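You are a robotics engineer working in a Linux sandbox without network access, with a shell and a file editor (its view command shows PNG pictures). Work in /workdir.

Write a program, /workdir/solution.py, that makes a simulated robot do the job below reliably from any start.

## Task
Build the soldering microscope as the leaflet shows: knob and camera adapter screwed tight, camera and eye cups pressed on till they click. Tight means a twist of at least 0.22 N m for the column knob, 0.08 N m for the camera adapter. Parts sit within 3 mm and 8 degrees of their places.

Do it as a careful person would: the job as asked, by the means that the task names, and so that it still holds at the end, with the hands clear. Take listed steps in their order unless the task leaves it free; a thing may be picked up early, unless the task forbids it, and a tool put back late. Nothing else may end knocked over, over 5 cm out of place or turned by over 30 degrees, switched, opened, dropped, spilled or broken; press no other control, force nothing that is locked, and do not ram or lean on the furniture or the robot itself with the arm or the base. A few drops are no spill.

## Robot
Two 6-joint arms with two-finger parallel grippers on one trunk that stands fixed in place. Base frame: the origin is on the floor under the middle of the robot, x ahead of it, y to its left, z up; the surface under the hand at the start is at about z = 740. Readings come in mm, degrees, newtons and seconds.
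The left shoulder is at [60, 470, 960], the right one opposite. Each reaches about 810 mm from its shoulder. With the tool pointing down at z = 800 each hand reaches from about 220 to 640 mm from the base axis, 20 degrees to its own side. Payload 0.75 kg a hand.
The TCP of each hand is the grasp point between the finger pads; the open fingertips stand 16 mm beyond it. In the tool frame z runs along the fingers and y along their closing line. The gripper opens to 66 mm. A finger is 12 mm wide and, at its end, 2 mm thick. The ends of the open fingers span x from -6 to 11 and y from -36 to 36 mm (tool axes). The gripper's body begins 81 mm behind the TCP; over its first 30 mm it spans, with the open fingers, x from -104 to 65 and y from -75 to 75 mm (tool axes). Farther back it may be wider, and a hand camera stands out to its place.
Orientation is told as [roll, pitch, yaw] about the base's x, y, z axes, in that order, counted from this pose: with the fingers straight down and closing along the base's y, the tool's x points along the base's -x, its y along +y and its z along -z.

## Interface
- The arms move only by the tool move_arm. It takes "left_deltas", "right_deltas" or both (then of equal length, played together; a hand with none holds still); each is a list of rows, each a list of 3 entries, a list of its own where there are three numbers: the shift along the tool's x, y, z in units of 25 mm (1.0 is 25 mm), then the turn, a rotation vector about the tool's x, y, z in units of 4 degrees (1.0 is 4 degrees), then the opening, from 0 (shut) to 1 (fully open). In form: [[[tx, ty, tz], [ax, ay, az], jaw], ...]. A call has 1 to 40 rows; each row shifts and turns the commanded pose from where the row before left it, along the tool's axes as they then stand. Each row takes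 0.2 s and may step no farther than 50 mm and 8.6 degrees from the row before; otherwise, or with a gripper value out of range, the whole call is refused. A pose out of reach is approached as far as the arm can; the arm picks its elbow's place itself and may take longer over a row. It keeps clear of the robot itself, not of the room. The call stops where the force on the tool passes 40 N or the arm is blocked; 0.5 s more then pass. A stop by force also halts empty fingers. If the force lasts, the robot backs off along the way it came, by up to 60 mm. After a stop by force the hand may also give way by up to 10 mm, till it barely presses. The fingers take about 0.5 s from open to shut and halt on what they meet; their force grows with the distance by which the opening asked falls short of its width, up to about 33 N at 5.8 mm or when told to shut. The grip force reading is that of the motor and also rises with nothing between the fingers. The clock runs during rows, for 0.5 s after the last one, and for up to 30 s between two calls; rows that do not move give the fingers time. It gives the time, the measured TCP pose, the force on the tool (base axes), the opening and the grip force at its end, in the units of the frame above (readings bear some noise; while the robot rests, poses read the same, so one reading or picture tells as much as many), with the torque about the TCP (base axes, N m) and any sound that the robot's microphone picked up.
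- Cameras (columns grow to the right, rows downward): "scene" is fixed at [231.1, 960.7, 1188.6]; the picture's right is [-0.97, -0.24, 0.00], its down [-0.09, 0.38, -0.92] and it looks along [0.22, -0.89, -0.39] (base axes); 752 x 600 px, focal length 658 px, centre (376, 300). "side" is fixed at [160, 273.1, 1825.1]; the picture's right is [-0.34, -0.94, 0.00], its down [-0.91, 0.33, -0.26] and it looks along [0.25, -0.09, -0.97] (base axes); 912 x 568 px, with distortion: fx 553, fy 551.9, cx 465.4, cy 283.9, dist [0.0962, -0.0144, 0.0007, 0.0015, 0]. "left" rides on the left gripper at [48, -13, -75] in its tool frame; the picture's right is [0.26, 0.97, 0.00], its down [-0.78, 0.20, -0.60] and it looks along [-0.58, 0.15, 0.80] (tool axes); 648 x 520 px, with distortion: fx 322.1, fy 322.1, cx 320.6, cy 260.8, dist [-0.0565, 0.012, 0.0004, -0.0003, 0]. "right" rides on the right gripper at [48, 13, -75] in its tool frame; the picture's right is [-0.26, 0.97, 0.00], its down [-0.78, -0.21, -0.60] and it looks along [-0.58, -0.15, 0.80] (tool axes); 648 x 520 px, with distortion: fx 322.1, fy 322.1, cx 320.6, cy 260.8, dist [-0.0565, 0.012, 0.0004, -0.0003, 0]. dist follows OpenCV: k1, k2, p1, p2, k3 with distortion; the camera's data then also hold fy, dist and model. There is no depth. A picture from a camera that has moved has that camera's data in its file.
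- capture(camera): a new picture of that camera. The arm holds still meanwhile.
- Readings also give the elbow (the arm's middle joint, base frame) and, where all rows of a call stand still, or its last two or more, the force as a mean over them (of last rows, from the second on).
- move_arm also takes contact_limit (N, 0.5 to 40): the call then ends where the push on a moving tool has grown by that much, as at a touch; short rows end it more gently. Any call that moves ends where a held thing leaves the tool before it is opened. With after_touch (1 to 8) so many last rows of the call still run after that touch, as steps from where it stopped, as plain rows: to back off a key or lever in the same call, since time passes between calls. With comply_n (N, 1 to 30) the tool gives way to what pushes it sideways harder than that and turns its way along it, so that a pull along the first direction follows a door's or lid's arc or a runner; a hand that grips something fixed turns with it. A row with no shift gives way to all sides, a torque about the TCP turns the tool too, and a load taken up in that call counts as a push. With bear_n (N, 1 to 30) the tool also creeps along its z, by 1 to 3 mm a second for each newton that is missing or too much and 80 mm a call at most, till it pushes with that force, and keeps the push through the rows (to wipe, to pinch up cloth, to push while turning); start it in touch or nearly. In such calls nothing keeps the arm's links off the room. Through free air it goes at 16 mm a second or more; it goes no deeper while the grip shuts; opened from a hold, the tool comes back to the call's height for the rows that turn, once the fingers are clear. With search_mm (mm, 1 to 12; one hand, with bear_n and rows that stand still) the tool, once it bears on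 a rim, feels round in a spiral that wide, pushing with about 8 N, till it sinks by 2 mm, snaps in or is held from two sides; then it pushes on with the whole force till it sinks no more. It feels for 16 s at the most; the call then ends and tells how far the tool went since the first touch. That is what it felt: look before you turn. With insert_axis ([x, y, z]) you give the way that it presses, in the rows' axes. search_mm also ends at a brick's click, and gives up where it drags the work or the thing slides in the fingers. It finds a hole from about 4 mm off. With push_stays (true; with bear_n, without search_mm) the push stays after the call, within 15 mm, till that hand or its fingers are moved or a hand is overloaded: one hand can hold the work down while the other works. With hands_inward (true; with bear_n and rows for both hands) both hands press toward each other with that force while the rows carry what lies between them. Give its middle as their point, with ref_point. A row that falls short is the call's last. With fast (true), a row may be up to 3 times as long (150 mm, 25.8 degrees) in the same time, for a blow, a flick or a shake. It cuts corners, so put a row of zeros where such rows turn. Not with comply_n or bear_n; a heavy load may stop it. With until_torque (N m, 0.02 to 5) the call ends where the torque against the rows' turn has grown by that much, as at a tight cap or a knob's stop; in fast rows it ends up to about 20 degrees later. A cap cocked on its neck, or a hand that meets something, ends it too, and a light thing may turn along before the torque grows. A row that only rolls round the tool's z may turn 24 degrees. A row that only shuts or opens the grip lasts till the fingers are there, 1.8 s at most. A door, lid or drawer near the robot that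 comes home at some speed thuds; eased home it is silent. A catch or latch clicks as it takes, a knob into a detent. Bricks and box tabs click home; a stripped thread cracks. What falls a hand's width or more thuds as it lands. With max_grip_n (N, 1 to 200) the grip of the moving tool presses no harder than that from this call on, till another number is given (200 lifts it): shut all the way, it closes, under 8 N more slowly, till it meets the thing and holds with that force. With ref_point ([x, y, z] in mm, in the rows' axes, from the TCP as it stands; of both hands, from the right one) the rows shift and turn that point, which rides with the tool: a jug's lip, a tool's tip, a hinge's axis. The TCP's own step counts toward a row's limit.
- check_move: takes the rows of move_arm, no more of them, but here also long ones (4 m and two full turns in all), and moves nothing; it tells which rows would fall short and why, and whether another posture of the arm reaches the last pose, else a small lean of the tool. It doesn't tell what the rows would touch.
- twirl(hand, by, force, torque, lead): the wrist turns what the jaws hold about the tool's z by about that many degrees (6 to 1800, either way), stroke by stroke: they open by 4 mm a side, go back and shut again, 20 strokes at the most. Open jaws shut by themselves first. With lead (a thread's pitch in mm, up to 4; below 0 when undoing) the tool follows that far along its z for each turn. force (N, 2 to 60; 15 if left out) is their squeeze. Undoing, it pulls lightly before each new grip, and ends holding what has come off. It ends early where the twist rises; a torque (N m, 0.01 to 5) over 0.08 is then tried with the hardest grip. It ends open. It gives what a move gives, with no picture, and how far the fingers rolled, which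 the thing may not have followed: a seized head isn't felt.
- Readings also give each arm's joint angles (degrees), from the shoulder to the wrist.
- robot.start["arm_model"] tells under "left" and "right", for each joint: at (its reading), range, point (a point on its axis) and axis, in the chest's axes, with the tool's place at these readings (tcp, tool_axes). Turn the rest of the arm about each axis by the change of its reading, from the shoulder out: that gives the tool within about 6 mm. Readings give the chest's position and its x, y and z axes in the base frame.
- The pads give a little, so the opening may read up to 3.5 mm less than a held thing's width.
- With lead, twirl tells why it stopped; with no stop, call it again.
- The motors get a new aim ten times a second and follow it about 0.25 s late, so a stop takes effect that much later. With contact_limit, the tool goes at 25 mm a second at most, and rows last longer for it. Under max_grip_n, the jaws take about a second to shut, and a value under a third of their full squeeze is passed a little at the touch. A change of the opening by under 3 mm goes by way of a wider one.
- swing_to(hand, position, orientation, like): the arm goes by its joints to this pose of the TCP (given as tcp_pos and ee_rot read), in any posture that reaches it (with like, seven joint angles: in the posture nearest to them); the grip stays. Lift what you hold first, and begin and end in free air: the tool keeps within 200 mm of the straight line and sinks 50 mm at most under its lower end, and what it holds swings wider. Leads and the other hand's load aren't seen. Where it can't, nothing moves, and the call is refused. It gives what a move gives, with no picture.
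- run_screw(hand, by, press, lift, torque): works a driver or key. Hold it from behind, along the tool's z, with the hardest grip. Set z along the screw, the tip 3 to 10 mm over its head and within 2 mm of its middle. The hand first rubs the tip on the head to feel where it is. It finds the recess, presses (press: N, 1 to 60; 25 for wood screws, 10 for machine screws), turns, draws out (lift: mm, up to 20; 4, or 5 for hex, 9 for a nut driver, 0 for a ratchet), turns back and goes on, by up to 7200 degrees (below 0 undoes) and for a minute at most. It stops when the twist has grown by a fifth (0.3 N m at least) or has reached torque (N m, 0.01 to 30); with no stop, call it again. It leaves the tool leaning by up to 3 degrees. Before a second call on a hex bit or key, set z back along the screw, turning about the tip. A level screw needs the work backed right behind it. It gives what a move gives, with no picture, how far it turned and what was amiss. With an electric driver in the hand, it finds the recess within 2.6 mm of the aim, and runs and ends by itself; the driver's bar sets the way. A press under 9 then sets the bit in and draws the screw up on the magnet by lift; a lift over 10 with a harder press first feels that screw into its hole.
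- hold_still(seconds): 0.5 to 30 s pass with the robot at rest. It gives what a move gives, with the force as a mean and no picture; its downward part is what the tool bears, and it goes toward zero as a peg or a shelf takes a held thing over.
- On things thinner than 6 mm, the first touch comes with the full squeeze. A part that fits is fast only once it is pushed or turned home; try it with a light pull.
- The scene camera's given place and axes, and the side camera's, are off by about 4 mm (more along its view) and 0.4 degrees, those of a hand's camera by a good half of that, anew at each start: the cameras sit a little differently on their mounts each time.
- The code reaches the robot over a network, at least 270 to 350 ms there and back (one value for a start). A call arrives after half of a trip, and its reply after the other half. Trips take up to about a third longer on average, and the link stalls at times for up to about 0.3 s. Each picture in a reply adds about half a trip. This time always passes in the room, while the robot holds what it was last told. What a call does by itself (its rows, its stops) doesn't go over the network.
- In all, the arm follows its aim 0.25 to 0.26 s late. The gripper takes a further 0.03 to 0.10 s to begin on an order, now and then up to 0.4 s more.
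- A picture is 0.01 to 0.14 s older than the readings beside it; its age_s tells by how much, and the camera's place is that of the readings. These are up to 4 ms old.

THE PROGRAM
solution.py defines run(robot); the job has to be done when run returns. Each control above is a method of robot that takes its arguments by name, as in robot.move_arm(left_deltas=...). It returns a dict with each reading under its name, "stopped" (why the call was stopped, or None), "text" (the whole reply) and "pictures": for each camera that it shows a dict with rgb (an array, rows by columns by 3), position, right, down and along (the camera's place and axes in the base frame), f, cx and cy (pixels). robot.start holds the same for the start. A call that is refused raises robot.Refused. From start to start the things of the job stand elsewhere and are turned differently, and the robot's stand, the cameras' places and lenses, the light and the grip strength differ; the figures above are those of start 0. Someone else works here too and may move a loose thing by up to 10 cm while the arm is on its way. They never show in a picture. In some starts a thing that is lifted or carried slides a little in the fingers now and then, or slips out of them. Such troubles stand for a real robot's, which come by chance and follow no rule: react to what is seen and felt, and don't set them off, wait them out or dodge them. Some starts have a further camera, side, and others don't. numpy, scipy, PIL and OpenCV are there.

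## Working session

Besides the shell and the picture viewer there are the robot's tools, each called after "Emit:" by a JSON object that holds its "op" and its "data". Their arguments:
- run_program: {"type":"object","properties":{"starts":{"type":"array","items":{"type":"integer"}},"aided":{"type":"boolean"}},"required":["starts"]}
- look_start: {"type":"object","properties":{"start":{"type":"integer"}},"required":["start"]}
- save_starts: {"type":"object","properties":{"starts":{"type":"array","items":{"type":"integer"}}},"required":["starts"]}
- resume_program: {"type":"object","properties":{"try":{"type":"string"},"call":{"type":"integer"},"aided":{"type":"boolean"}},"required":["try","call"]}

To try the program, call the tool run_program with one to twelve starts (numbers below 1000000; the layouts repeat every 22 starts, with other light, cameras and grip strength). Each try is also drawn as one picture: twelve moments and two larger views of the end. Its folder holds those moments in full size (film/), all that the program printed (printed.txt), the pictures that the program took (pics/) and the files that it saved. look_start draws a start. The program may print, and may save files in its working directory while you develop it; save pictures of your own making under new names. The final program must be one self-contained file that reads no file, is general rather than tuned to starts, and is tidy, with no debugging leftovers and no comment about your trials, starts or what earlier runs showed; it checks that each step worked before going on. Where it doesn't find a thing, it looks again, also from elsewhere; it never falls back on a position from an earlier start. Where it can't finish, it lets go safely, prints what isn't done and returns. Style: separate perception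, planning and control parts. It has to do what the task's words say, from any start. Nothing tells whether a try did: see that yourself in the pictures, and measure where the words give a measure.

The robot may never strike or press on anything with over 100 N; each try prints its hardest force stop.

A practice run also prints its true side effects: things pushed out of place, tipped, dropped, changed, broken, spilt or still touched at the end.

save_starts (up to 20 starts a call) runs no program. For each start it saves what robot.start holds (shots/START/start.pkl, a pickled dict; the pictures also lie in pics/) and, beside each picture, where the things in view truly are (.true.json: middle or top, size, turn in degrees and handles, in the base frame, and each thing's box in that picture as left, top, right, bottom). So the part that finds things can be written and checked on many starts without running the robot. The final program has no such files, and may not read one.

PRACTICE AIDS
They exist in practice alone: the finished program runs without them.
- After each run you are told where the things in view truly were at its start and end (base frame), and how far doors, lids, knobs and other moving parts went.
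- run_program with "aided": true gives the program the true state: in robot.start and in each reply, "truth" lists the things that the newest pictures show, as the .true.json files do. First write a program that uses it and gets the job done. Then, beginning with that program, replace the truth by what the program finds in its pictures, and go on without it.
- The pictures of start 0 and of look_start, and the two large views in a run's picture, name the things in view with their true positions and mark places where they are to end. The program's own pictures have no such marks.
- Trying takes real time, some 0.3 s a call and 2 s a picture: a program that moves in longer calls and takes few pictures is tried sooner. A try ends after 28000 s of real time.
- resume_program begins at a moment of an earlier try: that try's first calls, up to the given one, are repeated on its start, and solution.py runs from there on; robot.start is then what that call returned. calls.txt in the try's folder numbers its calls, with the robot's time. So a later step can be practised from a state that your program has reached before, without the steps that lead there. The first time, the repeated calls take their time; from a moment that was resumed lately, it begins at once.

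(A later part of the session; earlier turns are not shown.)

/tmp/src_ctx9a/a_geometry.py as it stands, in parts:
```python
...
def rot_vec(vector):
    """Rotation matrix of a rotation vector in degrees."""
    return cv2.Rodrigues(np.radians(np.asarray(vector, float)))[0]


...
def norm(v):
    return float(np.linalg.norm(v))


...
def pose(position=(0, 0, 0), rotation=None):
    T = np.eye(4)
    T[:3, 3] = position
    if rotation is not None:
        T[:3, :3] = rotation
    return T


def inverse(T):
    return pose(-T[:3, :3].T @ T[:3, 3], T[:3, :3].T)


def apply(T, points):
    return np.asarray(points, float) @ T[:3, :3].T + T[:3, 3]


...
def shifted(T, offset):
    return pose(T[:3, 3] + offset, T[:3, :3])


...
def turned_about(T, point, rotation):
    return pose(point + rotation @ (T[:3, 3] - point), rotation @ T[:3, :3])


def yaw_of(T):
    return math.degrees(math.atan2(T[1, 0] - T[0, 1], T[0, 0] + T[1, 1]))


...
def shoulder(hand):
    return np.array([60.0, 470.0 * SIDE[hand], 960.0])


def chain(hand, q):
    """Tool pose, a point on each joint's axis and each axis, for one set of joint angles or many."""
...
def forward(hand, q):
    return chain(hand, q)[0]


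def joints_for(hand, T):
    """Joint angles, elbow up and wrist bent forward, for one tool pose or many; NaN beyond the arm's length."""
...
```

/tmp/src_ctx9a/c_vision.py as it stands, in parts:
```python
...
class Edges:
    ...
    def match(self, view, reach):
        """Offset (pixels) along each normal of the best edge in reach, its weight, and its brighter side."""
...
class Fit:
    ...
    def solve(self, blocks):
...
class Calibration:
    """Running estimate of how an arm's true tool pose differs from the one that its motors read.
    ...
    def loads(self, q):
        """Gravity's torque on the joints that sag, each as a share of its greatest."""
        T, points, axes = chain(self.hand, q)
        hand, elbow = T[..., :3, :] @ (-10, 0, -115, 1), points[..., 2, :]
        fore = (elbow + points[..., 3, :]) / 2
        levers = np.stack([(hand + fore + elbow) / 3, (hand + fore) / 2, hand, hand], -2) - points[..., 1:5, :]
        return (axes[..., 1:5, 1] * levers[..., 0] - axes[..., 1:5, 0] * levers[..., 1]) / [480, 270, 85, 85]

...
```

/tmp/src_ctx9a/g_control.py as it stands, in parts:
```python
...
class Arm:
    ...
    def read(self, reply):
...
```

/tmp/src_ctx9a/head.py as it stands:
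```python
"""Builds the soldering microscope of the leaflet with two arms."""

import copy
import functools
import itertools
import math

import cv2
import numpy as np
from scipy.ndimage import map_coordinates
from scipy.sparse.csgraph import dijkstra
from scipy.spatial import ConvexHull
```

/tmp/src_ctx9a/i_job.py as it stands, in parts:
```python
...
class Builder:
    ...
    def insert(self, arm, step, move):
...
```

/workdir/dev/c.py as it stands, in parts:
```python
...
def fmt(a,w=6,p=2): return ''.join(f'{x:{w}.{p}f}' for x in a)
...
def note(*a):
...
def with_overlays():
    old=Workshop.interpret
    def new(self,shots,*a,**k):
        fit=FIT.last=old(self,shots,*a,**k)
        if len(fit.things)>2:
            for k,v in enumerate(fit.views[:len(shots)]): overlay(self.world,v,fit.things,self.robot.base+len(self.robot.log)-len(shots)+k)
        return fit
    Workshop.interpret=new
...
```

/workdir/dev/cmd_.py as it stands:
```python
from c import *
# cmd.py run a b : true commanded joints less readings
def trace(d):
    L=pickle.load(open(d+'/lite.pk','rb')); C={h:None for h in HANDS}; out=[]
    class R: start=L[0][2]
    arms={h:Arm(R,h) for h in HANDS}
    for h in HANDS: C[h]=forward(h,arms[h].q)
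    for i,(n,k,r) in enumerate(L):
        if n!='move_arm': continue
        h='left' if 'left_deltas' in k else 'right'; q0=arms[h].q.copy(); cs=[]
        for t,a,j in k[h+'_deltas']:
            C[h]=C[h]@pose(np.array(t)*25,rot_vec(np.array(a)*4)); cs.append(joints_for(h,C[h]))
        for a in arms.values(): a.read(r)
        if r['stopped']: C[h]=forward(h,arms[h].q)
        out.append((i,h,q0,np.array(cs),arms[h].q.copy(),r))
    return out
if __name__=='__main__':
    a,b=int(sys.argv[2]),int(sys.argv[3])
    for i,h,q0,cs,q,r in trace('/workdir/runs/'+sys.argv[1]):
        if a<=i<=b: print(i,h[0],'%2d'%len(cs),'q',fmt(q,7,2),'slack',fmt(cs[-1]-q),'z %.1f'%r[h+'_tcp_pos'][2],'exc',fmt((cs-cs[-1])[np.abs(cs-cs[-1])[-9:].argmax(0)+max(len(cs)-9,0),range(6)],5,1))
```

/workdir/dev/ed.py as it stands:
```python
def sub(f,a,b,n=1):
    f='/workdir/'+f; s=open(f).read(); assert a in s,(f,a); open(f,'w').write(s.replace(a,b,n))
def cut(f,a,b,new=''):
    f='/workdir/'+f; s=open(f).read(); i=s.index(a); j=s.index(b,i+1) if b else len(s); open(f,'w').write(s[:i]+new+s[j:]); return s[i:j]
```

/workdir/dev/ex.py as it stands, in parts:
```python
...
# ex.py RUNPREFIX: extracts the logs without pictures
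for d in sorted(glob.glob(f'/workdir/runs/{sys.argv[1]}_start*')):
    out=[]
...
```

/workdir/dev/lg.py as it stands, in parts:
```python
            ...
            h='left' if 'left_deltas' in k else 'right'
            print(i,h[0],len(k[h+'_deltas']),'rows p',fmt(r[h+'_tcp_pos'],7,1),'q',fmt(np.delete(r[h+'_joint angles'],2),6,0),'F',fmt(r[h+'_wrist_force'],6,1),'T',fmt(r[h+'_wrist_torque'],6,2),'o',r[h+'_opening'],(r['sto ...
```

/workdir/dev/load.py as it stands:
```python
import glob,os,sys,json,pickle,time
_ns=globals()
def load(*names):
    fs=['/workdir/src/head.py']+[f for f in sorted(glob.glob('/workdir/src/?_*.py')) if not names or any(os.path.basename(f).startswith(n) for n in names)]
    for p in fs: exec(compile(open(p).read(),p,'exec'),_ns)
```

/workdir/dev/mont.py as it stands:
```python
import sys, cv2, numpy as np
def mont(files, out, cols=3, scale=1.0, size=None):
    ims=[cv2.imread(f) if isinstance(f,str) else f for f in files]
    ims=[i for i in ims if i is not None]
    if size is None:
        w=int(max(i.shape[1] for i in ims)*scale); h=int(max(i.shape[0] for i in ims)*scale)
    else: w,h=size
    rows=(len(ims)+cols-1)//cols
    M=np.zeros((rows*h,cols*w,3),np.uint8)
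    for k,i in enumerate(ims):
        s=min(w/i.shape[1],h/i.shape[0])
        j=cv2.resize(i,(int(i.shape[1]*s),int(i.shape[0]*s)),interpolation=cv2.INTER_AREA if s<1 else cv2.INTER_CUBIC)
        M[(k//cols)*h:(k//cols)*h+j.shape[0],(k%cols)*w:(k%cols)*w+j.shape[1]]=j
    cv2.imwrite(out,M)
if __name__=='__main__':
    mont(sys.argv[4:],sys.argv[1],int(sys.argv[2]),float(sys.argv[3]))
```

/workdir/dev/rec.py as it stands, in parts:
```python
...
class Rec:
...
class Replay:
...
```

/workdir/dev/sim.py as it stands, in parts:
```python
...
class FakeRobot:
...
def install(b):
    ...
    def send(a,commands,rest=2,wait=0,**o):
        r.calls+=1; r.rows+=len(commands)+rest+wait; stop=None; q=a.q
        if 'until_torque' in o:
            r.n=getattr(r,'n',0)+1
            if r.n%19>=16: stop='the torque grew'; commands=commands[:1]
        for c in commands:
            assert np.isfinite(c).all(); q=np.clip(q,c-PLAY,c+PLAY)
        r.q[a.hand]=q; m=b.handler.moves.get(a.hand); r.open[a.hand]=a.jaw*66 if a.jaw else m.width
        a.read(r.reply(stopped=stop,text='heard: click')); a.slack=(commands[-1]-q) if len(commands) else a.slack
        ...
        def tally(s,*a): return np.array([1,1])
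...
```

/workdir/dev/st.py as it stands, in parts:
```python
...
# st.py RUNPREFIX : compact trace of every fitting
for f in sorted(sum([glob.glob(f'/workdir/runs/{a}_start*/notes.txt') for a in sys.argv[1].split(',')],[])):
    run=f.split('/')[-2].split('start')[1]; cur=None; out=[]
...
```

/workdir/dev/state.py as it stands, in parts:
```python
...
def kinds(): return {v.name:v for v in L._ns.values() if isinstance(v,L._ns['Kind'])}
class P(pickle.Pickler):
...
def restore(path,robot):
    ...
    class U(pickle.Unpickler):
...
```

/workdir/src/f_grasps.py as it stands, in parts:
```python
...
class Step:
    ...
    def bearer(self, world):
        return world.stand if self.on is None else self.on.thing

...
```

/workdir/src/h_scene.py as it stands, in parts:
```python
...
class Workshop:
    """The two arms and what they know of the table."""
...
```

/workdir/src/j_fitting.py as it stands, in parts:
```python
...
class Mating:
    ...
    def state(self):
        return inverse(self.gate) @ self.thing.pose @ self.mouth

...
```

```bash
cd /workdir; cat > dev/fr.py <<'E'
from cmd_ import *
import re
data=[]; segs={}; kinds=sorted({k.name for k in KIT})
for d in sorted(glob.glob('/workdir/runs/029_start*')):
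    seg={h:0 for h in HANDS}; cal={h:Calibration(h) for h in HANDS}
    ev=[(int(m[1]),m[2],m[3]) for l in open(d+'/notes.txt') if (m:=re.match(r'(\d+) == (.*) (left|right) ',l))]
    for i,h,q0,cs,q,r in trace(d):
        if r['stopped']: seg[h]+=1; continue
        if len(cs)<12 or np.isnan(cs).any() or len(cs)==13 or q[4]<25 or q[2]<35: continue
        kind=None
        if r[h+'_opening']<64:
            e=[x for x in ev if x[0]<i]
            if not e or e[-1][2]!=h or r[h+'_gripper_force']<15 or i-e[-1][0]>16: continue
            kind=e[-1][1]
        ld=np.r_[0,cal[h].loads(q),0]; C=forward(h,cs[-1]); T,pts,ax=chain(h,q); lev=np.cross(ax,T[:3,3]-pts)[:,2]/1000/STIFFNESS
        J=np.array([(joints_for(h,turned_about(shifted(C,t[:3]),np.array([450,0,900.]),rot_vec(t[3:])))-cs[-1])/0.01 for t in 0.01*np.eye(6)]).T
        s=segs.setdefault((d,h,seg[h]),len(segs))
        for j in range(6):
            dq=np.diff(cs[-9:-2,j])
            if abs(dq.sum())>2 and (np.sign(dq)==np.sign(dq.sum())).all(): data.append((s,j,np.sign(dq.sum()),ld[j],cs[-1,j]-q[j],J[j],kind,lev[j]))
n=len(segs); K=len(kinds); A=np.zeros((len(data),18+K+6*n)); y=np.array([x[4] for x in data]); js=np.array([x[1] for x in data])
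for k,(s,j,sg,ld,_,J,kind,lev) in enumerate(data):
    A[k,3*j:3*j+3]=sg,sg*abs(ld),ld; A[k,18+K+6*s:24+K+6*s]=-J
    if kind: A[k,18+kinds.index(kind)]=lev
w=np.ones(len(y))
for it in range(15):
    x=np.linalg.solve((A*w[:,None]).T@A+1e-5*np.eye(A.shape[1]),(A*w[:,None]).T@y); e=y-A@x; w=1/(1+(e/0.15)**2)
for j in range(6): print(j,(js==j).sum(),x[3*j:3*j+3],np.percentile(abs(e[js==j]),[50,75,90]))
for i,k in enumerate(kinds):
    m=np.array([d[6]==k for d in data]); print(k,m.sum(),'%.1f'%x[18+i],'model %.1f'%[a for a in KIT if a.name==k][0].weight,fmt([np.median(e[m&(js==j)]) if (m&(js==j)).any() else 0 for j in range(6)]))
for (d,h,sg),s in segs.items():
    c=sum(a[0]==s for a in data)
    if c>40: print(d[-7:],h,sg,c,x[18+K+6*s:24+K+6*s])
E
python dev/fr.py
```

```text
0 623 [0.29 0.   0.  ] [0.08 0.15 0.22]
1 601 [ 0.22  0.74 -1.7 ] [0.1  0.2  0.32]
2 638 [ 0.54 -0.14 -0.7 ] [0.16 0.31 0.53]
3 622 [ 0.08  0.02 -0.55] [0.12 0.23 0.38]
4 570 [ 0.08  0.03 -0.32] [0.13 0.25 0.38]
5 700 [0.29 0.   0.  ] [0.16 0.3  0.5 ]
camera 23 0.4 model 0.5  -0.05  0.06  0.02  0.04  0.02  0.00
camera adapter 35 -0.2 model 0.2  -0.05  0.02 -0.03  0.03 -0.03 -0.02
column knob 35 -0.1 model 0.3   0.07  0.04 -0.05 -0.06  0.18 -0.10
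column washer 39 -0.7 model 0.0  -0.00 -0.02 -0.27  0.04 -0.20 -0.02
eye cup 3 -1.4 model 0.1  -0.39  0.00  0.00  0.00  0.00 -0.50
eyepiece 31 0.0 model 0.3  -0.01 -0.01 -0.05 -0.08  0.03 -0.10
focus arm 82 2.5 model 1.7  -0.01 -0.08 -0.01  0.05  0.11 -0.04
guard lens 23 1.2 model 0.4   0.02  0.22  0.63 -0.06  0.00  0.25
prism head 45 1.3 model 2.6   0.01 -0.07  0.04 -0.01 -0.02 -0.08
ring light 46 1.0 model 0.9  -0.03 -0.23 -0.04  0.08  0.31 -0.16
spacer sleeve 32 0.8 model 0.1  -0.01  0.08  0.44 -0.08 -0.01  0.22
spot lamp 90 0.2 model 0.2   0.04  0.02  0.01  0.06 -0.10 -0.06
stage clip 97 -0.0 model 0.0  -0.05  0.16 -0.15 -0.02 -0.03 -0.09
stage plate 59 0.4 model 0.5   0.02  0.13  0.01  0.04 -0.07  0.04
zoom body 54 1.0 model 1.7   0.05 -0.03 -0.30 -0.02  0.14 -0.07
start10 right 0 111 [ 1.85  1.86 12.25  0.9  -0.78  0.05]
start10 left 0 88 [ 3.45 -2.19 12.2  -0.86 -1.14 -0.01]
start14 right 0 113 [ 1.74  3.06 13.81  1.31 -0.68 -0.01]
start14 left 0 83 [ 4.32 -2.9  12.75 -0.76 -1.13  0.07]
start14 right 1 41 [-0.64  1.79  1.9   0.06 -0.46  0.  ]
start15 right 0 114 [ 0.52  1.19 11.34  0.87 -0.72  0.15]
start15 left 0 63 [ 2.9  -2.12 11.62 -0.81 -1.02  0.02]
start17 right 0 89 [ 2.64  2.79 14.47  1.11 -0.81 -0.01]
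start17 left 0 157 [ 1.67 -3.64 12.33 -1.13 -0.53  0.24]
start17 right 2 58 [-0.97  5.47 15.53  2.14 -1.2   0.08]
start18 right 0 94 [ 2.41  2.38 13.02  0.91 -0.99 -0.09]
start18 left 0 72 [ 2.92 -3.5  14.24 -1.07 -0.91  0.04]
start19 right 0 150 [ 3.46  1.39 11.22  0.44 -1.21  0.02]
start19 left 0 116 [ 1.67 -3.29 14.77 -1.32 -0.86 -0.17]
_start4 right 0 80 [ 1.87  2.99 12.19  0.91 -0.64 -0.03]
_start4 left 0 113 [ 1.7  -2.79 12.86 -1.2  -0.64 -0.02]
_start5 right 0 95 [ 3.65  3.09 11.74  0.89 -1.07  0.06]
_start5 left 0 70 [ 1.71 -3.28 12.42 -0.93 -0.85 -0.04]
_start6 right 0 113 [ 3.28  3.73 13.52  1.08 -0.95  0.  ]
_start6 left 0 105 [ 1.22 -2.99 13.51 -1.34 -0.63 -0.01]
_start6 right 3 45 [ 1.68  2.03 14.96  1.12 -1.49  0.63]
_start7 left 0 278 [-0.26 -3.14  7.03 -0.58 -0.42 -0.18]
_start7 right 0 70 [ 3.78 -1.22  3.96 -0.31 -1.16  0.09]
_start7 right 2 146 [ 3.86  3.45 20.98  2.08 -1.35  0.1 ]
_start7 right 3 140 [ 1.49  3.32 13.5   1.35 -0.96  0.2 ]
_start8 right 0 61 [ 3.2   2.34 10.47  0.58 -0.98  0.  ]
_start8 left 0 321 [ 6.14 -1.29 18.91 -1.63 -0.74  0.03]
_start8 right 5 274 [ 1.11  1.71 11.98  0.83 -0.94  0.43]
_start9 right 0 42 [ 2.65  3.74 13.69  1.1  -1.06  0.19]
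_start9 left 0 192 [ 2.23 -3.64 12.6  -1.   -1.08 -0.23]
_start9 right 4 110 [ 3.02  5.43 16.44  1.57 -1.19  0.58]
```

```bash
cd /workdir; cat > dev/stops.py <<'E'
from c import *
for d in sorted(glob.glob(f'/workdir/runs/{sys.argv[1]}_start*')):
    L=pickle.load(open(d+'/lite.pk','rb'))
    for i,(n,k,r) in enumerate(L):
        if n=='move_arm':
            h='left' if 'left_deltas' in k else 'right'
            F=np.array(r[h+'_wrist_force'])
            if (r['stopped'] and 'torque grew' not in r['stopped']) or norm(F)>24: print(d[-2:],i,h[0],len(k[h+'_deltas']),'q',fmt(np.delete(r[h+'_joint angles'],2),5,0),'F',fmt(F,5,0),'o',r[h+'_opening'],(r['stopped'] or '')[:95].replace('stopped in ','').replace('the force on the tool passed its limit',''))
E
python dev/stops.py 029
```

```text
14 395 r 9 q    30   25  112  -46   43  -75 F    -0   -0    2 o 0.0 row 7 (right hand): the held thing left the tool; the commanded pose is now the meas
17 428 r 9 q    57   69   34    3   35   -7 F    14   23  -16 o 37.7 
17 430 r 19 q    57   68   36    2   35   -6 F    -6  -10    0 o 37.7 row 3 (right hand):  at 40 N (the readings are
17 431 r 8 q    57   67   36    2   38   -6 F    14   22  -12 o 37.7 
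17 433 r 40 q    57   66   38    2   39   -6 F    -9  -13   -0 o 37.7 row 4 (right hand):  at 40 N (the readings are
t4 397 r 17 q    60   64   48  -53   39   69 F     2    3   -3 o 37.6 row 5 (right hand):  at 40 N (the readings are
t4 447 r 9 q    55   68   37    8   34   -9 F    12   16  -15 o 37.9 
t4 449 r 19 q    56   67   37    7   36   -8 F    -2   -2   -1 o 37.9 row 3 (right hand):  at 40 N (the readings are
t5 701 r 6 q    54   34   56  -28   40   35 F     7   10   27 o 42.6 
t5 704 r 5 q    54   35   54  -24   46   32 F     1    1   27 o 42.1 
t5 707 r 13 q    54   36   55  -23   50   33 F    -3   -5    0 o 24.9 row 7 (right hand): the held thing left the tool; the commanded pose is now the meas
t7 261 r 29 q    57   58   17  -28   94    8 F    -3   -6   -1 o 46.6 row 10 (right hand):  at 58 N (the readings ar
t7 580 r 13 q    59   49   68   -4   70  -22 F     0    2   24 o 44.0 
t7 581 r 13 q    59   48   68   -4   70  -22 F    -2   -2    4 o 44.1 row 13 (right hand):  at 42 N (the readings ar
t8 161 r 13 q     1   37   87   -0   55   93 F    -7    0   28 o 65.9 
t8 162 r 13 q     1   37   87   -0   56   94 F    -1   -1    2 o 65.9 row 11 (right hand):  at 41 N (the readings ar
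t9 134 r 9 q     7   31   97   50   53   37 F     0    1    0 o 0.0 row 9 (right hand): the held thing left the tool; the commanded pose is now the meas
t9 285 r 5 q    48   30   61   -1   61   -2 F     7    7   23 o 43.7 
t9 536 r 5 q    42   15   92   33   43   69 F   -17   -8   20 o 31.3 
t9 539 r 5 q    41   15   92   33   43   68 F   -15   -5   25 o 31.3 
t9 542 r 5 q    41   15   91   32   44   68 F   -22  -12   27 o 31.9 
```

```bash
cd /workdir; cat > dev/lifts.py <<'E'
from c import *
import re
out=[]
for d in sorted(glob.glob(f'/workdir/runs/{sys.argv[1]}_start*')):
    L=pickle.load(open(d+'/lite.pk','rb'))
    for l in open(d+'/notes.txt'):
        if m:=re.match(r'(\d+) == (.*) (left|right) ',l): kind,h=m[2],m[3]
        if m:=re.match(r'(\d+) shut',l):
            i=int(m[1])
            if i+1<len(L) and L[i+1][0]=='move_arm' and h+'_deltas' in L[i+1][1]:
                r=L[i+1][2]; q=np.delete(r[h+'_joint angles'],2); F=np.array(r[h+'_wrist_force'])
                out.append((kind,norm((r[h+'_tcp_pos']-shoulder(h))[:2]),d[-2:],i,q[1],q[2],r[h+'_tcp_pos'][2]-L[i][2][h+'_tcp_pos'][2],norm(F[:2]),F[2]))
for o in sorted(out):
    if o[0] in('focus arm','zoom body','prism head') and o[1]>560 or o[1]>690: print('%-14s r%4.0f %s@%d J2 %.0f J3 %.0f lift %.0f Fh %.0f Fz %.0f'%o)
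E
python dev/lifts.py 029
```

```text
focus arm      r 565 t8@96 J2 38 J3 81 lift 36 Fh 2 Fz -8
focus arm      r 589 t4@428 J2 47 J3 61 lift 30 Fh 4 Fz -8
focus arm      r 630 18@368 J2 49 J3 65 lift 30 Fh 2 Fz -8
focus arm      r 656 t6@421 J2 52 J3 59 lift 30 Fh 0 Fz -9
focus arm      r 658 19@410 J2 55 J3 54 lift 30 Fh 1 Fz -9
focus arm      r 715 t4@394 J2 65 J3 45 lift 22 Fh 12 Fz -10
focus arm      r 717 17@579 J2 63 J3 55 lift 24 Fh 11 Fz -10
focus arm      r 721 t4@446 J2 68 J3 37 lift 1 Fh 20 Fz -15
focus arm      r 727 17@427 J2 69 J3 34 lift 4 Fh 27 Fz -16
guard lens     r 712 t4@315 J2 63 J3 47 lift 38 Fh 11 Fz -7
prism head     r 565 t6@633 J2 35 J3 90 lift 23 Fh 1 Fz -7
prism head     r 576 15@611 J2 63 J3 48 lift 40 Fh 15 Fz -8
prism head     r 581 t5@544 J2 36 J3 106 lift 38 Fh 6 Fz -9
prism head     r 584 14@631 J2 62 J3 44 lift 36 Fh 1 Fz -7
ring light     r 695 t4@282 J2 60 J3 52 lift 35 Fh 12 Fz -5
ring light     r 705 17@308 J2 60 J3 52 lift 39 Fh 13 Fz -6
spot lamp      r 697 t5@188 J2 58 J3 56 lift 41 Fh 10 Fz -5
stage clip     r 715 t6@173 J2 61 J3 52 lift 40 Fh 10 Fz -5
stage plate    r 690 18@65 J2 62 J3 44 lift 40 Fh 1 Fz -4
stage plate    r 700 t4@83 J2 61 J3 46 lift 40 Fh 1 Fz -4
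zoom body      r 574 t8@130 J2 44 J3 68 lift 37 Fh 3 Fz -7
zoom body      r 613 t7@121 J2 45 J3 79 lift 39 Fh 5 Fz -7
zoom body      r 625 t9@102 J2 48 J3 63 lift 34 Fh 3 Fz -8
zoom body      r 634 15@580 J2 51 J3 65 lift 36 Fh 1 Fz -8
zoom body      r 636 t5@513 J2 52 J3 63 lift 36 Fh 5 Fz -7
zoom body      r 711 17@729 J2 59 J3 48 lift 29 Fh 3 Fz -7
zoom body      r 733 10@535 J2 62 J3 50 lift 29 Fh 12 Fz -10
```

```bash
cd /workdir; python - <<'E'
import sys; sys.path.insert(0,'dev')
from ed import *
sub('dev/lifts.py',"norm(F[:2]),F[2]))","norm(F[:2]),F[2],Calibration(h).loads(q)[0]))")
sub('dev/lifts.py',"Fz %.0f'","Fz %.0f load %.2f'")
sub('dev/lifts.py',"if m:=re.match(r'(\\d+) shut',l):","if m:=re.match(r'(\\d+) (shut|hover)',l):")
sub('dev/lifts.py',"if o[0] in('focus arm','zoom body','prism head') and o[1]>560 or o[1]>690:","if o[0] in('focus arm',) and o[1]>560 or o[1]>710:")
E
python dev/lifts.py 029; cat dev/g1.py; cat dev/sim.py; ls dev/*.pkl | head -30
```

```text
from c import *
import time,resource
def worlds():
    out={int(f.split('world')[-1][:-4]):f for f in glob.glob('/workdir/dev/world[0-9]*.pkl')}
    for f in sorted(glob.glob('/workdir/runs/*/state_stock.pk')): out[int(f.split('_start')[1].split('/')[0])%22]=f
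    return out
def loadworld(s):
    f=worlds()[s]
    if f.endswith('.pk'):
        b=state.restore(f,None); return b.world,{h:a.calibration for h,a in b.arms.items()}
    poses,clutter,cal=pickle.load(open(f,'rb')); w=World(); w.clutter=clutter
    for t,p in zip([w.mat,w.stand,w.leaflet]+w.parts,poses): t.pose=p
    w.map_fixtures()
    return w,cal
def lean(T): return angle_between(T[:3,2],-UP)
if __name__=='__main__':
  if '-g' in sys.argv:
    for k in dict.fromkeys(KIT):
        t0=time.time(); g=grips_of(k); print(k.name,len(patches(k)),len(g),round(time.time()-t0,1),end=' | ')
    print(len(FINGER_SKIN),len(BODY_SKIN))
  for s in [int(a) for a in sys.argv[1:] if a.isdigit()] or sorted(worlds())[('-odd' in sys.argv)::1+('-odd' in sys.argv or '-even' in sys.argv)]:
    w,cal=loadworld(s); print('==',s,w.stand.pose[:3,3].round(),[t.kind.name for t in w.parts if t.pose is None] or ''); T0=time.time(); total=0
    for st in leaflet_steps():
        t0=time.time(); out=''; ths=[t for t in w.parts if t.kind is st.kind and not t.seated]; th=ths[0]; P0=None
        for n in range(8):
            opts=[(*Planner(w,cal,t).plan(st),t) for t in ths if t.pose is not None]
            c,m,th=min(opts,key=lambda o:o[0],default=(99,None,th))
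            if m is None:
                m=next(filter(None,(Planner(w,cal,t).make_way(st) for t in ths if t.pose is not None)),None)
                if m is not None: out+=f' CLEAR {m.thing.kind.name} {m.hand[0]} @{m.goal[0,3]:.0f},{m.goal[1,3]:.0f}'; m.thing.pose=m.goal; total+=1; continue
            if m is None: out+=' NONE '+str([(t.middle.round(),t.pose[2,2].round(1)) for t in ths if t.pose is not None]); break
            a,b=th.pose@m.grip,m.goal@m.grip; total+=1
            out+=f' [{c:.1f} {m.hand[0]} {lean(a):.0f}>{lean(b):.0f} w{m.width:.0f}'+('' if m.is_final else f' @{b[0,3]:.0f},{b[1,3]:.0f} z{m.goal[2,2]:.1f}')+']'
            th.pose=m.goal
            if m.is_final: break
        th.pose=st.goal(w); th.seat_on(st.bearer(w)); st.thing=th
        if '-v' in sys.argv or n>1 or c>4.5: print(f'  {st.kind.name:15s}{time.time()-t0:4.1f}s',out)
    print('  carries',total,'time',round(time.time()-T0),'MB',resource.getrusage(0).ru_maxrss//1024)
# offline smoke test: a kinematic fake robot with a known world and no pictures
from c import *
import g1,traceback
class FakeRobot:
    class Refused(Exception): pass
    def __init__(s):
        s.q={h:PARKED.copy() for h in HANDS}; s.open={h:66. for h in HANDS}; s.start=s.reply(); s.log=[]; s.rows=0; s.calls=0
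    def reply(s,**k):
        r=dict(text='',stopped=None,pictures={})
        for h in HANDS:
            T=forward(h,s.q[h]); R=T[:3,:3]@TOOL_DOWN.T
            r.update({h+'_tcp_pos':T[:3,3],h+'_ee_rot':np.degrees([math.atan2(R[2,1],R[2,2]),-math.asin(R[2,0]),math.atan2(R[1,0],R[0,0])]),h+'_joint angles':np.insert(s.q[h],2,0),h+'_opening':s.open[h],h+'_wrist_force':np.zeros(3),h+'_wrist_torque':np.zeros(3)})
        return {**r,**k}
def install(b):
    r=b.shop.robot
    def send(a,commands,rest=2,wait=0,**o):
        r.calls+=1; r.rows+=len(commands)+rest+wait; stop=None; q=a.q
        if 'until_torque' in o:
            r.n=getattr(r,'n',0)+1
            if r.n%19>=16: stop='the torque grew'; commands=commands[:1]
        for c in commands:
            assert np.isfinite(c).all(); q=np.clip(q,c-PLAY,c+PLAY)
        r.q[a.hand]=q; m=b.handler.moves.get(a.hand); r.open[a.hand]=a.jaw*66 if a.jaw else m.width
        a.read(r.reply(stopped=stop,text='heard: click')); a.slack=(commands[-1]-q) if len(commands) else a.slack
    Arm.send=send
    class F:
        views=[None]; things=[]
        def misses(s,*a): return False
        def support(s,*a): return 1.
        def tally(s,*a): return np.array([1,1])
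    Workshop.look=lambda s,*a,**k:F(); Workshop.interpret=Workshop.look; Workshop.shot=lambda *a:None
    L._ns.update(note=lambda *a:print('  ',*[x for x in a if isinstance(x,(str,int,float,Exception))]) if '-v' in sys.argv and a[0] in('==','range','steady','SETBACK') or a[0]=='SETBACK' else None,tell=lambda *a:None)
for s in [int(a) for a in sys.argv[1:] if a.isdigit()]:
    r=FakeRobot(); b=Builder(r); w,cal=g1.loadworld(s); b.world=b.shop.world=b.handler.world=w; b.ATTEMPTS=2; t0=time.time()
    for h in HANDS: b.arms[h].calibration=cal[h]
    install(b); print('==',s)
    for st in b.steps:
        try: b.do(st)
        except Setback as e:
            print('FAILED',e); b.free_hands(st); t=st.thing=next(t for t in w.parts if t.kind is st.kind and not t.seated); t.pose=st.goal(w); t.seat_on(st.bearer(w))
    for k,a in((8,3),(12,-3),(5,-3)):
        t=b.steps[k].thing; t.move_to(turned_about(t.pose,apply(t.pose,t.kind.mouth),rot_z(a))); b.handler.straighten(b.steps[k]); t.move_to(b.steps[k].goal(w))
    b.set_straight(); b.leave(); print('moves',r.calls,'rows',r.rows,'cpu',round(time.time()-t0))
dev/ba.pkl
dev/f2.pkl
dev/world1.pkl
dev/world11.pkl
dev/world12.pkl
dev/world16.pkl
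dev/world20.pkl
dev/world21.pkl
dev/world3.pkl
dev/world8.pklTraceback (most recent call last):
  File "/workdir/dev/lifts.py", line 12, in <module>
    out.append((kind,norm((r[h+'_tcp_pos']-shoulder(h))[:2]),d[-2:],i,q[1],q[2],r[h+'_tcp_pos'][2]-L[i][2][h+'_tcp_pos'][2],norm(F[:2]),F[2],Calibration(h).loads(q)[0]))
                                                                                                   ~~~~~~~^^^^^^^^^^^^^^
KeyError: 'left_tcp_pos'
```

```bash
cd /workdir; sed -i "s/r\[h+'_tcp_pos'\]\[2\]-L\[i\]\[2\]\[h+'_tcp_pos'\]\[2\]/r[h+'_tcp_pos'][2]-L[i][2].get(h+'_tcp_pos',r[h+'_tcp_pos'])[2]/" dev/lifts.py; python dev/lifts.py 029; python - <<'E'
import pickle
L=pickle.load(open('/workdir/runs/029_start9/lite.pk','rb'))
print([ (k,v) for k,v in [l for l in L if l[0]=='capture'][5][2].items() if k!='truth'])
print([l[2]['text'][-150:] for l in L if 'heard' in l[2].get('text','')])
E
```

```text
column washer  r 733 10@397 J2 50 J3 48 lift 0 Fh 2 Fz 4 load 0.92
column washer  r 733 10@394 J2 50 J3 47 lift 0 Fh 7 Fz 1 load 0.92
column washer  r 748 15@382 J2 53 J3 42 lift 0 Fh 5 Fz 4 load 0.94
column washer  r 749 15@385 J2 53 J3 42 lift 0 Fh 11 Fz 8 load 0.94
focus arm      r 565 t8@96 J2 38 J3 81 lift 36 Fh 2 Fz -8 load 0.78
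focus arm      r 568 18@376 J2 27 J3 70 lift 0 Fh 2 Fz -1 load 0.73
focus arm      r 569 18@379 J2 27 J3 71 lift 0 Fh 2 Fz 4 load 0.73
focus arm      r 571 19@418 J2 28 J3 69 lift 0 Fh 1 Fz -1 load 0.73
focus arm      r 572 19@421 J2 28 J3 70 lift 0 Fh 3 Fz 5 load 0.74
focus arm      r 589 t4@428 J2 47 J3 61 lift 30 Fh 4 Fz -8 load 0.85
focus arm      r 601 t7@77 J2 35 J3 63 lift 0 Fh 1 Fz -2 load 0.79
focus arm      r 602 t7@74 J2 35 J3 62 lift 0 Fh 4 Fz -3 load 0.79
focus arm      r 606 t6@429 J2 32 J3 61 lift 0 Fh 1 Fz -1 load 0.78
focus arm      r 606 t6@432 J2 33 J3 62 lift 0 Fh 2 Fz -2 load 0.78
focus arm      r 630 18@368 J2 49 J3 65 lift 30 Fh 2 Fz -8 load 0.87
focus arm      r 633 17@457 J2 38 J3 57 lift 0 Fh 1 Fz -3 load 0.82
focus arm      r 634 17@460 J2 38 J3 58 lift 0 Fh 6 Fz 4 load 0.82
focus arm      r 635 17@587 J2 36 J3 70 lift 0 Fh 1 Fz -1 load 0.80
focus arm      r 637 17@590 J2 36 J3 72 lift 0 Fh 3 Fz 2 load 0.80
focus arm      r 645 t5@347 J2 40 J3 59 lift 0 Fh 1 Fz -2 load 0.83
focus arm      r 645 t5@350 J2 40 J3 61 lift 0 Fh 1 Fz -1 load 0.83
focus arm      r 645 14@354 J2 40 J3 60 lift 0 Fh 0 Fz -2 load 0.83
focus arm      r 645 14@351 J2 39 J3 59 lift 0 Fh 1 Fz -2 load 0.83
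focus arm      r 646 t9@79 J2 44 J3 52 lift 0 Fh 6 Fz -3 load 0.86
focus arm      r 647 t9@76 J2 44 J3 50 lift 0 Fh 1 Fz -1 load 0.86
focus arm      r 649 10@363 J2 41 J3 57 lift 0 Fh 2 Fz -1 load 0.84
focus arm      r 650 15@353 J2 40 J3 60 lift 0 Fh 1 Fz -3 load 0.84
focus arm      r 651 10@366 J2 41 J3 58 lift 0 Fh 2 Fz -0 load 0.84
focus arm      r 651 15@350 J2 39 J3 58 lift 0 Fh 2 Fz -1 load 0.84
focus arm      r 656 t6@421 J2 52 J3 59 lift 30 Fh 0 Fz -9 load 0.89
focus arm      r 658 19@410 J2 55 J3 54 lift 30 Fh 1 Fz -9 load 0.91
focus arm      r 715 t4@394 J2 65 J3 45 lift 22 Fh 12 Fz -10 load 0.95
focus arm      r 717 17@579 J2 63 J3 55 lift 24 Fh 11 Fz -10 load 0.94
focus arm      r 721 t4@446 J2 68 J3 37 lift 1 Fh 20 Fz -15 load 0.97
focus arm      r 727 17@427 J2 69 J3 34 lift 4 Fh 27 Fz -16 load 0.98
guard lens     r 712 t4@315 J2 63 J3 47 lift 38 Fh 11 Fz -7 load 0.95
spacer sleeve  r 738 15@287 J2 49 J3 46 lift 0 Fh 2 Fz 1 load 0.92
spacer sleeve  r 739 15@290 J2 49 J3 48 lift 0 Fh 2 Fz 3 load 0.92
spacer sleeve  r 740 t5@313 J2 53 J3 42 lift 0 Fh 6 Fz -2 load 0.94
spacer sleeve  r 740 t5@310 J2 52 J3 39 lift 0 Fh 0 Fz 1 load 0.94
spacer sleeve  r 744 14@304 J2 54 J3 38 lift 0 Fh 2 Fz 2 load 0.94
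spacer sleeve  r 745 14@301 J2 54 J3 38 lift 0 Fh 3 Fz 3 load 0.94
stage clip     r 715 t6@173 J2 61 J3 52 lift 40 Fh 10 Fz -5 load 0.94
zoom body      r 711 17@729 J2 59 J3 48 lift 29 Fh 3 Fz -7 load 0.94
zoom body      r 733 10@535 J2 62 J3 50 lift 29 Fh 12 Fz -10 load 0.95
[('stopped', None), ('text', 'taken'), ('taken', '')]
["he tool's z of: [170.0, -170.0]\nchest position: [-0.1, -0.0, 960.0]\nchest axes: [[1.0, 0.0, 0.0001], [0.0, 1.0, 0.0], [-0.0001, 0.0, 1.0]]\nheard: snap", "the tool's z of: [180.0, -170.0]\nchest position: [-0.1, -0.0, 960.0]\nchest axes: [[1.0, 0.0, 0.0001], [0.0, 1.0, 0.0], [-0.0001, 0.0, 1.0]]\nheard: pop", "he tool's z of: [100.0, -240.0]\nchest position: [-0.2, -0.0, 960.0]\nchest axes: [[1.0, 0.0, 0.0002], [0.0, 1.0, 0.0], [-0.0002, 0.0, 1.0]]\nheard: snap", " about the tool's z of: [100.0, -240.0]\nchest position: [-0.1, 0.0, 960.0]\nchest axes: [[1.0, 0.0, 0.0], [0.0, 1.0, 0.0], [0.0, 0.0, 1.0]]\nheard: thud", "n about the tool's z of: [90.0, -250.0]\nchest position: [-0.1, 0.0, 960.0]\nchest axes: [[1.0, 0.0, 0.0], [0.0, 1.0, 0.0], [0.0, 0.0, 1.0]]\nheard: thud"]
```

```bash
cd /workdir; cp -r src /tmp/src_ctx10a; grep -n "PLAY\|\.shift(\|\.loads(\|seat_on\|\.sound\|best_place" src/*.py dev/sim.py dev/g1.py dev/state.py | cut -c1-150; cat dev/state.py; cat dev/load.py; cat runs/029_start6/states.txt | tr '\n' ' '
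```

```text
src/b_models.py:254:    def seat_on(self, bearer):
src/c_vision.py:363:def best_place(thing, places, cov, views, world):
src/c_vision.py:452:        q[..., 1:5] += self.value[self.SAG] * self.loads(q)
src/c_vision.py:466:        q[1:5] -= self.value[self.SAG] * self.loads(q)
src/c_vision.py:497:        change = np.r_[shifts(base), turns(base[:2], points[0]), joints, joints[1:5] * self.loads(q)[:, None],
src/g_control.py:6:PLAY = np.array([0.25, 0.6, 0.48, 0.2, 0.14, 0.36])
src/g_control.py:46:        self.sound = " ".join(line for line in reply.get("text", "").lower().splitlines() if line.startswith("heard"))
src/g_control.py:95:            slack = np.where(moving, np.sign(q - before) * PLAY, np.clip(slack, -0.6 * PLAY, 0.6 * PLAY))
src/g_control.py:105:            way = np.sign(slacks[-1]) * (np.abs(slacks[-1]) >= PLAY)
src/g_control.py:107:            self.slack = np.where(arrived, way * PLAY, np.clip(self.slack, -PLAY, PLAY))
src/g_control.py:169:        if np.abs(self.slack / PLAY).max() > 0.3:
src/g_control.py:189:        self.side = np.sign(self.way + 0.5 * PLAY * np.clip(np.cross(axes, T[:3, 3] - points) @ axis / 100, -1, 1))
src/g_control.py:191:        self.offsets = self.side * (self.PROFILE @ [travel, np.maximum(PLAY - travel, 0)] - PLAY)
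src/g_control.py:192:        self.offsets[0] += 2 * self.side * PLAY
src/g_control.py:198:        lift = [arm.q + self.side * PLAY * lead + self.way * back * share for lead, share in ((0.6, 0.25), (1, 0.65))]
src/j_fitting.py:197:            if "click" in self.arm.sound:
src/j_fitting.py:245:        if best_place(thing, places, spread(2.5, 4.0), fit.views, self.world) < 0.5:
src/j_fitting.py:258:        self.thing.seat_on(self.step.bearer(self.world))
dev/sim.py:22:            assert np.isfinite(c).all(); q=np.clip(q,c-PLAY,c+PLAY)
dev/sim.py:40:            print('FAILED',e); b.free_hands(st); t=st.thing=next(t for t in w.parts if t.kind is st.kind and not t.seated); t.pose=st.go
dev/g1.py:36:        th.pose=st.goal(w); th.seat_on(st.bearer(w)); st.thing=th
# dev-only: checkpoints of the Workshop for resume_program
import pickle,load as L
import sys,types
def kinds(): return {v.name:v for v in L._ns.values() if isinstance(v,L._ns['Kind'])}
class P(pickle.Pickler):
    def persistent_id(s,o):
        if isinstance(o,L._ns['Kind']): return o.name
        if type(o).__name__ in('Rec','Replay'): return 'robot'
        if type(o).__name__=='Field': return 'field'
def save(ws,name):
    robot=ws.shop.robot; n=getattr(robot,'base',0)+len(robot.log)-1
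    with open(f'state_{name}.pk','wb') as f: P(f).dump(ws)
    open('states.txt','a').write(f'{name} {n}\n')
    import time; open('times.txt','a').write(f'{name} {n} wall {time.time()-robot.t0:.0f} calls {robot.t:.0f} cpu {time.process_time():.0f}\n')
def restore(path,robot):
    K=kinds()
    class U(pickle.Unpickler):
        def persistent_load(s,i): return robot if i=='robot' else None if i=='field' else K[i]
    w=U(open(path,'rb')).load()
    for t in [w.world.mat,w.world.stand,w.world.leaflet]+w.world.parts:
        if 'bearer' not in t.__dict__: t.bearer,t.riders,t.shunned=None,[],[]
        t.__dict__.setdefault('is_caught',False)
    w.world.map_fixtures()
    for s,n in zip(w.steps,L._ns['leaflet_steps']()): s.__dict__.update({k:v for k,v in n.__dict__.items() if k not in('on','thing')})
    return w
import glob,os,sys,json,pickle,time
_ns=globals()
def load(*names):
    fs=['/workdir/src/head.py']+[f for f in sorted(glob.glob('/workdir/src/?_*.py')) if not names or any(os.path.basename(f).startswith(n) for n in names)]
    for p in fs: exec(compile(open(p).read(),p,'exec'),_ns)
stock 58 0done 136 1done 165 2done 210 3done 240 4done 271 5done 324 6done 352 7done 385 8done 444 9done 485 10done 556 11done 587 
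```

```bash
cd /workdir; awk '$1>=556 && $1<=640' runs/029_start6/notes.txt | cut -c1-190
```

```text
556 left T( -1 -2  0)[141/165 bg 290/346] ring:6/0 focu:2/0 knob:20/0z965 (-0.3 -1.0 -5.2) h 0.1 (-0.8 -0.0 -0.0) F (11.8 5.5 1.2)  
556 DONE 10 column knob
556 == zoom body right True 57.8 50.3
558 inspect T( -1 -2  0)[232/260 bg 290/360] camera adapter [ 95 118] eye cup [28 28] eyepiece [0 0]
562 inspect T( -1 -2  0)[232/260 bg 466/539 | 235/260 bg 168/213]
563 in (-0.4 -0.0 0.2) 
564 shut 57.8 56.8
566 held T( -1 -3  0)[240/260 bg 359/405] (0.1 -0.1 -0.0 0.1 0.2 0.1)
569 above T( -2 -3  0)[244/260 bg 212/235] (2.3 -0.9 31.4) h 63.6 (0.0 -0.6 -0.7) F (-4.8 -7.3 -3.5)  
573 hover T( -2 -3  1)[246/260 bg 276/312 | 57/76 bg 496/718] (-1.6 -0.3 12.9) h 45.1 (-0.1 0.4 0.4) F (1.6 1.4 -0.9)  
576 hover T( -2 -3  0)[247/260 bg 308/354 | 57/96 bg 465/711] (0.3 -0.6 4.8) h 37.0 (-0.4 -0.6 -0.1) F (0.1 1.6 -0.2)  
577 try (0.0 -0.0) (-0.4 -0.4 -4.6) h 27.6 (-0.1 0.0 -0.0) F (-1.0 -0.5 -1.0)  
579 look T( -2 -2  1)[252/260 bg 320/388 | 63/72 bg 474/708] (-0.1 -0.1 -4.9) h 27.3 (0.1 -0.3 -0.0) F (-1.0 -0.5 -1.0)  
580 slid (0.3 0.3 -24.7) h 7.5 (-0.1 -0.0 -0.3) F (-0.2 0.1 -1.8)  
581 slid (0.5 0.2 -30.7) h 1.5 (-0.0 -0.1 -0.1) F (-0.3 0.4 -1.3)  
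582 pressed (1.1 0.0 -32.0) h 0.2 (-0.2 -0.4 0.1) F (0.0 2.8 6.9)  
587 left T( -2 -2  0)[250/260 bg 439/517 | 102/140 bg 492/729] ring:6/0 focu:2/0 knob:20/0z965 (0.3 -0.4 -31.4) h 0.8 (-0.2 -0.1 0.1) F (-0.8 -0.9 -2.7)  
587 DONE 11 zoom body
587 == prism head right True 29.6 46.4
591 inspect T( -1 -1  0)[234/260 bg 129/179] camera [ 88 133] eyepiece [0 0] eye cup [0 0]
594 inspect T( -1 -1  0)[160/260 bg 334/390 | 235/260 bg 43/48]
595 in (0.2 -0.4 -1.0) 
596 shut 29.6 29.3
598 SLIP 0.34 0.55 (-5.7 3.2 -1.7 2.7 1.0 -8.3)
598 held T( -0 -2 -0)[155/260 bg 397/445] (-0.7 -0.6 -0.1 0.5 -0.5 0.1)
601 above T( -2 -2  0)[197/260 bg 159/188] (1.8 -7.0 25.0) h 33.2 (-4.1 -2.8 -1.9) F (0.2 -0.1 0.0)  
605 hover T( -2 -2 -0)[209/260 bg 207/263 | 201/247 bg 488/687] (-2.5 -2.7 6.3) h 14.5 (-1.2 0.8 0.1) F (0.4 2.3 -0.7)  
608 hover T( -2 -3  1)[210/260 bg 215/265 | 207/257 bg 462/672] (-0.4 -0.5 4.6) h 12.8 (0.2 0.0 -0.0) F (1.0 2.2 0.0)  
609 try (0.0 -0.0) (-0.2 -1.3 -4.2) h 4.0 (0.1 -0.1 -0.0) F (1.1 1.0 -0.5)  
611 look T( -2 -3  1)[214/260 bg 251/297 | 200/260 bg 461/628] (-0.3 -1.2 -4.0) h 4.2 (0.0 -0.2 0.2) F (1.1 1.0 -0.5)  
612 slid (-0.7 -1.0 -6.5) h 1.7 (0.1 0.1 0.0) F (-5.2 -5.7 -5.2)  
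613 pressed (-0.2 -0.4 -8.8) h -0.6 (0.2 -0.2 -0.5) F (-0.4 1.2 6.1)  
618 left T( -2 -2  0)[220/260 bg 292/336 | 197/260 bg 477/624] ring:6/0 focu:2/0 head:2/0 knob:20/0z965 (-3.0 -2.5 -8.6) h -0.4 (1.0 -0.7 -0.4) F (-0.4 -0.6 -4.0)  
621 left T( -2 -2  0)[237/260 bg 260/345 | 197/260 bg 508/632] ring:6/0 focu:2/0 head:2/0 knob:20/0z965 (-1.7 -5.0 -8.9) h -0.7 (1.5 -0.4 -0.2) F (6.6 3.0 2.2)  
624 left T( -2 -2  0)[188/260 bg 289/361 | 203/260 bg 503/685] ring:6/0 focu:2/0 head:2/0 knob:20/0z965 (-1.6 -4.1 -8.4) h -0.2 (1.6 -0.0 -0.5) F (1.7 0.4 2.0)  
624 found (-1.6 -4.0 -8.5) h -0.3 (1.7 -0.0 -0.6) F (1.7 0.4 2.0)  
624 SETBACK the prism head does not sit right
624 == prism head right True 58.0 88.4
627 inspect T( -2 -2  0)[238/260 bg 524/563] eyepiece [52 55] camera adapter [18 20] eye cup [41 43]
631 inspect T( -2 -2  0)[235/260 bg 261/346 | 232/260 bg 409/446]
632 in (-0.7 0.8 0.2) 
633 shut 58.0 57.9
635 held T( -2 -3  1)[236/260 bg 110/170] (-0.4 0.0 0.1 0.3 -0.3 -0.0)
637 above T( -2 -2  1)[244/260 bg 143/197] (0.3 -0.4 30.0) h 38.2 (-0.2 0.1 0.1) F (-0.3 -0.5 -7.6)  
```

```bash
cd /workdir; cat > dev/rp.py <<'E'
from c import *
# rp.py RUN state step last : replays a step offline against the recorded replies
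run,name,step,last=sys.argv[1],sys.argv[2],int(sys.argv[3]),int(sys.argv[4])
d='/workdir/runs/'+run; base=int(dict(l.split() for l in open(d+'/states.txt'))[name])
os.makedirs('/tmp/rp',exist_ok=True); os.chdir('/tmp/rp'); open('notes.txt','w').close(); open('log.pk','w').close()
rp=Replay(d,base); rp.L=rp.L[:last+1]
r=Rec(rp,base); b=state.restore(d+f'/state_{name}.pk',r); with_overlays()
old=Workshop.interpret
def new(s,*a,**k):
    f=old(s,*a,**k)
    note('   ',rp.i,*[f"{t.kind.name[:5]} {fmt(apply(inverse(t.bearer.pose),t.pose[:3,3])[:2] if t.bearer.kind is STAND else t.pose[:2,3]-t.bearer.pose[:2,3],5,1)} y{yaw_of(t.pose):.1f} {f.tally([t])}" for t in f.things if t.seated and t.kind in(ZOOM,FOCUS_ARM,HEAD)])
    return f
Workshop.interpret=new
try: b.do(b.steps[step])
except End: pass
print(open('notes.txt').read())
E
python dev/rp.py 029_start6 11done 12 624 | cut -c1-170
```

```text
Traceback (most recent call last):
  File "/workdir/dev/rp.py", line 7, in <module>
    r=Rec(rp,base); b=state.restore(d+f'/state_{name}.pk',r); with_overlays()
                      ~~~~~~~~~~~~~^^^^^^^^^^^^^^^^^^^^^^^^^
  File "/workdir/dev/state.py", line 19, in restore
    w=U(open(path,'rb')).load()
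AttributeError: Can't get attribute 'Refused' on <module '__main__' from '/workdir/dev/rp.py'>
```

```bash
cd /workdir; python - <<'E'
import sys; sys.path.insert(0,'dev')
from ed import *
sub('dev/state.py',"    w=U(open","        def find_class(s,m,n): return getattr(robot,'Refused',KeyError) if n.endswith('Refused') else super().find_class(m,n)\n    w=U(open")
E
python dev/rp.py 029_start6 11done 12 624 | cut -c1-170
```

```text
Trying again: the prism head does not sit right.
587 == prism head right True 29.6 46.4
591     591 focus  -0.2 -4.1 y2.4 [0 0]
591 inspect T( -1 -1  0)[234/260 bg 129/179] camera [ 88 133] eyepiece [0 0] eye cup [0 0]
594     594
594 inspect T( -1 -1  0)[160/260 bg 334/390 | 235/260 bg 43/48]
595 in (0.2 -0.4 -1.0) 
596 shut 29.6 29.3
598 SLIP 0.34 0.55 (-5.7 3.2 -1.7 2.7 1.0 -8.3)
598     598
598 held T( -0 -2 -0)[155/260 bg 397/445] (-0.7 -0.6 -0.1 0.5 -0.5 0.1)
601     601 zoom    0.1 -0.3 y-96.6 [34 54] focus  -0.3 -3.8 y2.2 [13 14]
601 above T( -2 -2  0)[197/260 bg 159/188] (1.8 -7.0 25.0) h 33.2 (-4.1 -2.8 -1.9) F (0.2 -0.1 0.0)  
605     605 zoom    0.1 -0.3 y-96.7 [ 42 133] focus  -0.2 -3.4 y2.1 [134 231]
605 hover T( -2 -2 -0)[209/260 bg 207/263 | 201/247 bg 488/687] (-2.5 -2.7 6.3) h 14.5 (-1.2 0.8 0.1) F (0.4 2.3 -0.7)  
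608     608 zoom    0.1 -0.3 y-96.6 [ 44 124] focus  -0.1 -3.4 y2.2 [145 225]
608 hover T( -2 -3  1)[210/260 bg 215/265 | 207/257 bg 462/672] (-0.4 -0.5 4.6) h 12.8 (0.2 0.0 -0.0) F (1.0 2.2 0.0)  
609 try (0.0 -0.0) (-0.2 -1.3 -4.2) h 4.0 (0.1 -0.1 -0.0) F (1.1 1.0 -0.5)  
611     611 zoom    0.1 -0.3 y-96.9 [31 79] focus  -0.1 -3.4 y1.9 [164 245]
611 look T( -2 -3  1)[214/260 bg 251/297 | 200/260 bg 461/628] (-0.3 -1.2 -4.0) h 4.2 (0.0 -0.2 0.2) F (1.1 1.0 -0.5)  
612 slid (-0.7 -1.0 -6.5) h 1.7 (0.1 0.1 0.0) F (-5.2 -5.7 -5.2)  
613 pressed (-0.2 -0.4 -8.8) h -0.6 (0.2 -0.2 -0.5) F (-0.4 1.2 6.1)  
618     618 zoom    1.7  0.7 y-96.8 [40 80] focus  -0.0 -3.5 y2.0 [190 267]
618 left T( -2 -2  0)[220/260 bg 292/336 | 197/260 bg 477/624] ring:6/0 focu:2/0 head:2/0 knob:20/0z965 (-3.0 -2.5 -8.6) h -0.4 (1.0 -0.7 -0.4) F (-0.4 -0.6 -4.0)  
621     621 zoom    0.8  2.5 y-96.8 [51 92] focus   0.0 -3.2 y1.9 [250 354]
621 left T( -2 -2  0)[237/260 bg 260/345 | 197/260 bg 508/632] ring:6/0 focu:2/0 head:2/0 knob:20/0z965 (-1.7 -5.0 -8.9) h -0.7 (1.5 -0.4 -0.2) F (6.6 3.0 2.2)  
624     624 zoom    0.8  2.5 y-96.4 [ 52 107] focus   0.3 -4.1 y2.3 [167 256]
624 left T( -2 -2  0)[188/260 bg 289/361 | 203/260 bg 503/685] ring:6/0 focu:2/0 head:2/0 knob:20/0z965 (-1.6 -4.1 -8.4) h -0.2 (1.6 -0.0 -0.5) F (1.7 0.4 2.0)  
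624 found (-1.6 -4.0 -8.5) h -0.3 (1.7 -0.0 -0.6) F (1.7 0.4 2.0)  
624 SETBACK the prism head does not sit right
624 == prism head right True 58.0 88.4
```

```bash
cd /workdir; python - <<'E'
import cv2,numpy as np,glob
fs=[f'/tmp/rp/ov/{n}.jpg' for n in (604,605,617,618,620,621)]
ims=[cv2.imread(f) for f in fs]; print([i is not None for i in ims])
ims=[i for i in ims if i is not None]
cv2.imwrite('view/a.png',np.vstack([np.hstack(ims[:3]),np.hstack(ims[3:6])]))
E
```

```text
[True, True, True, True, True, True]
```

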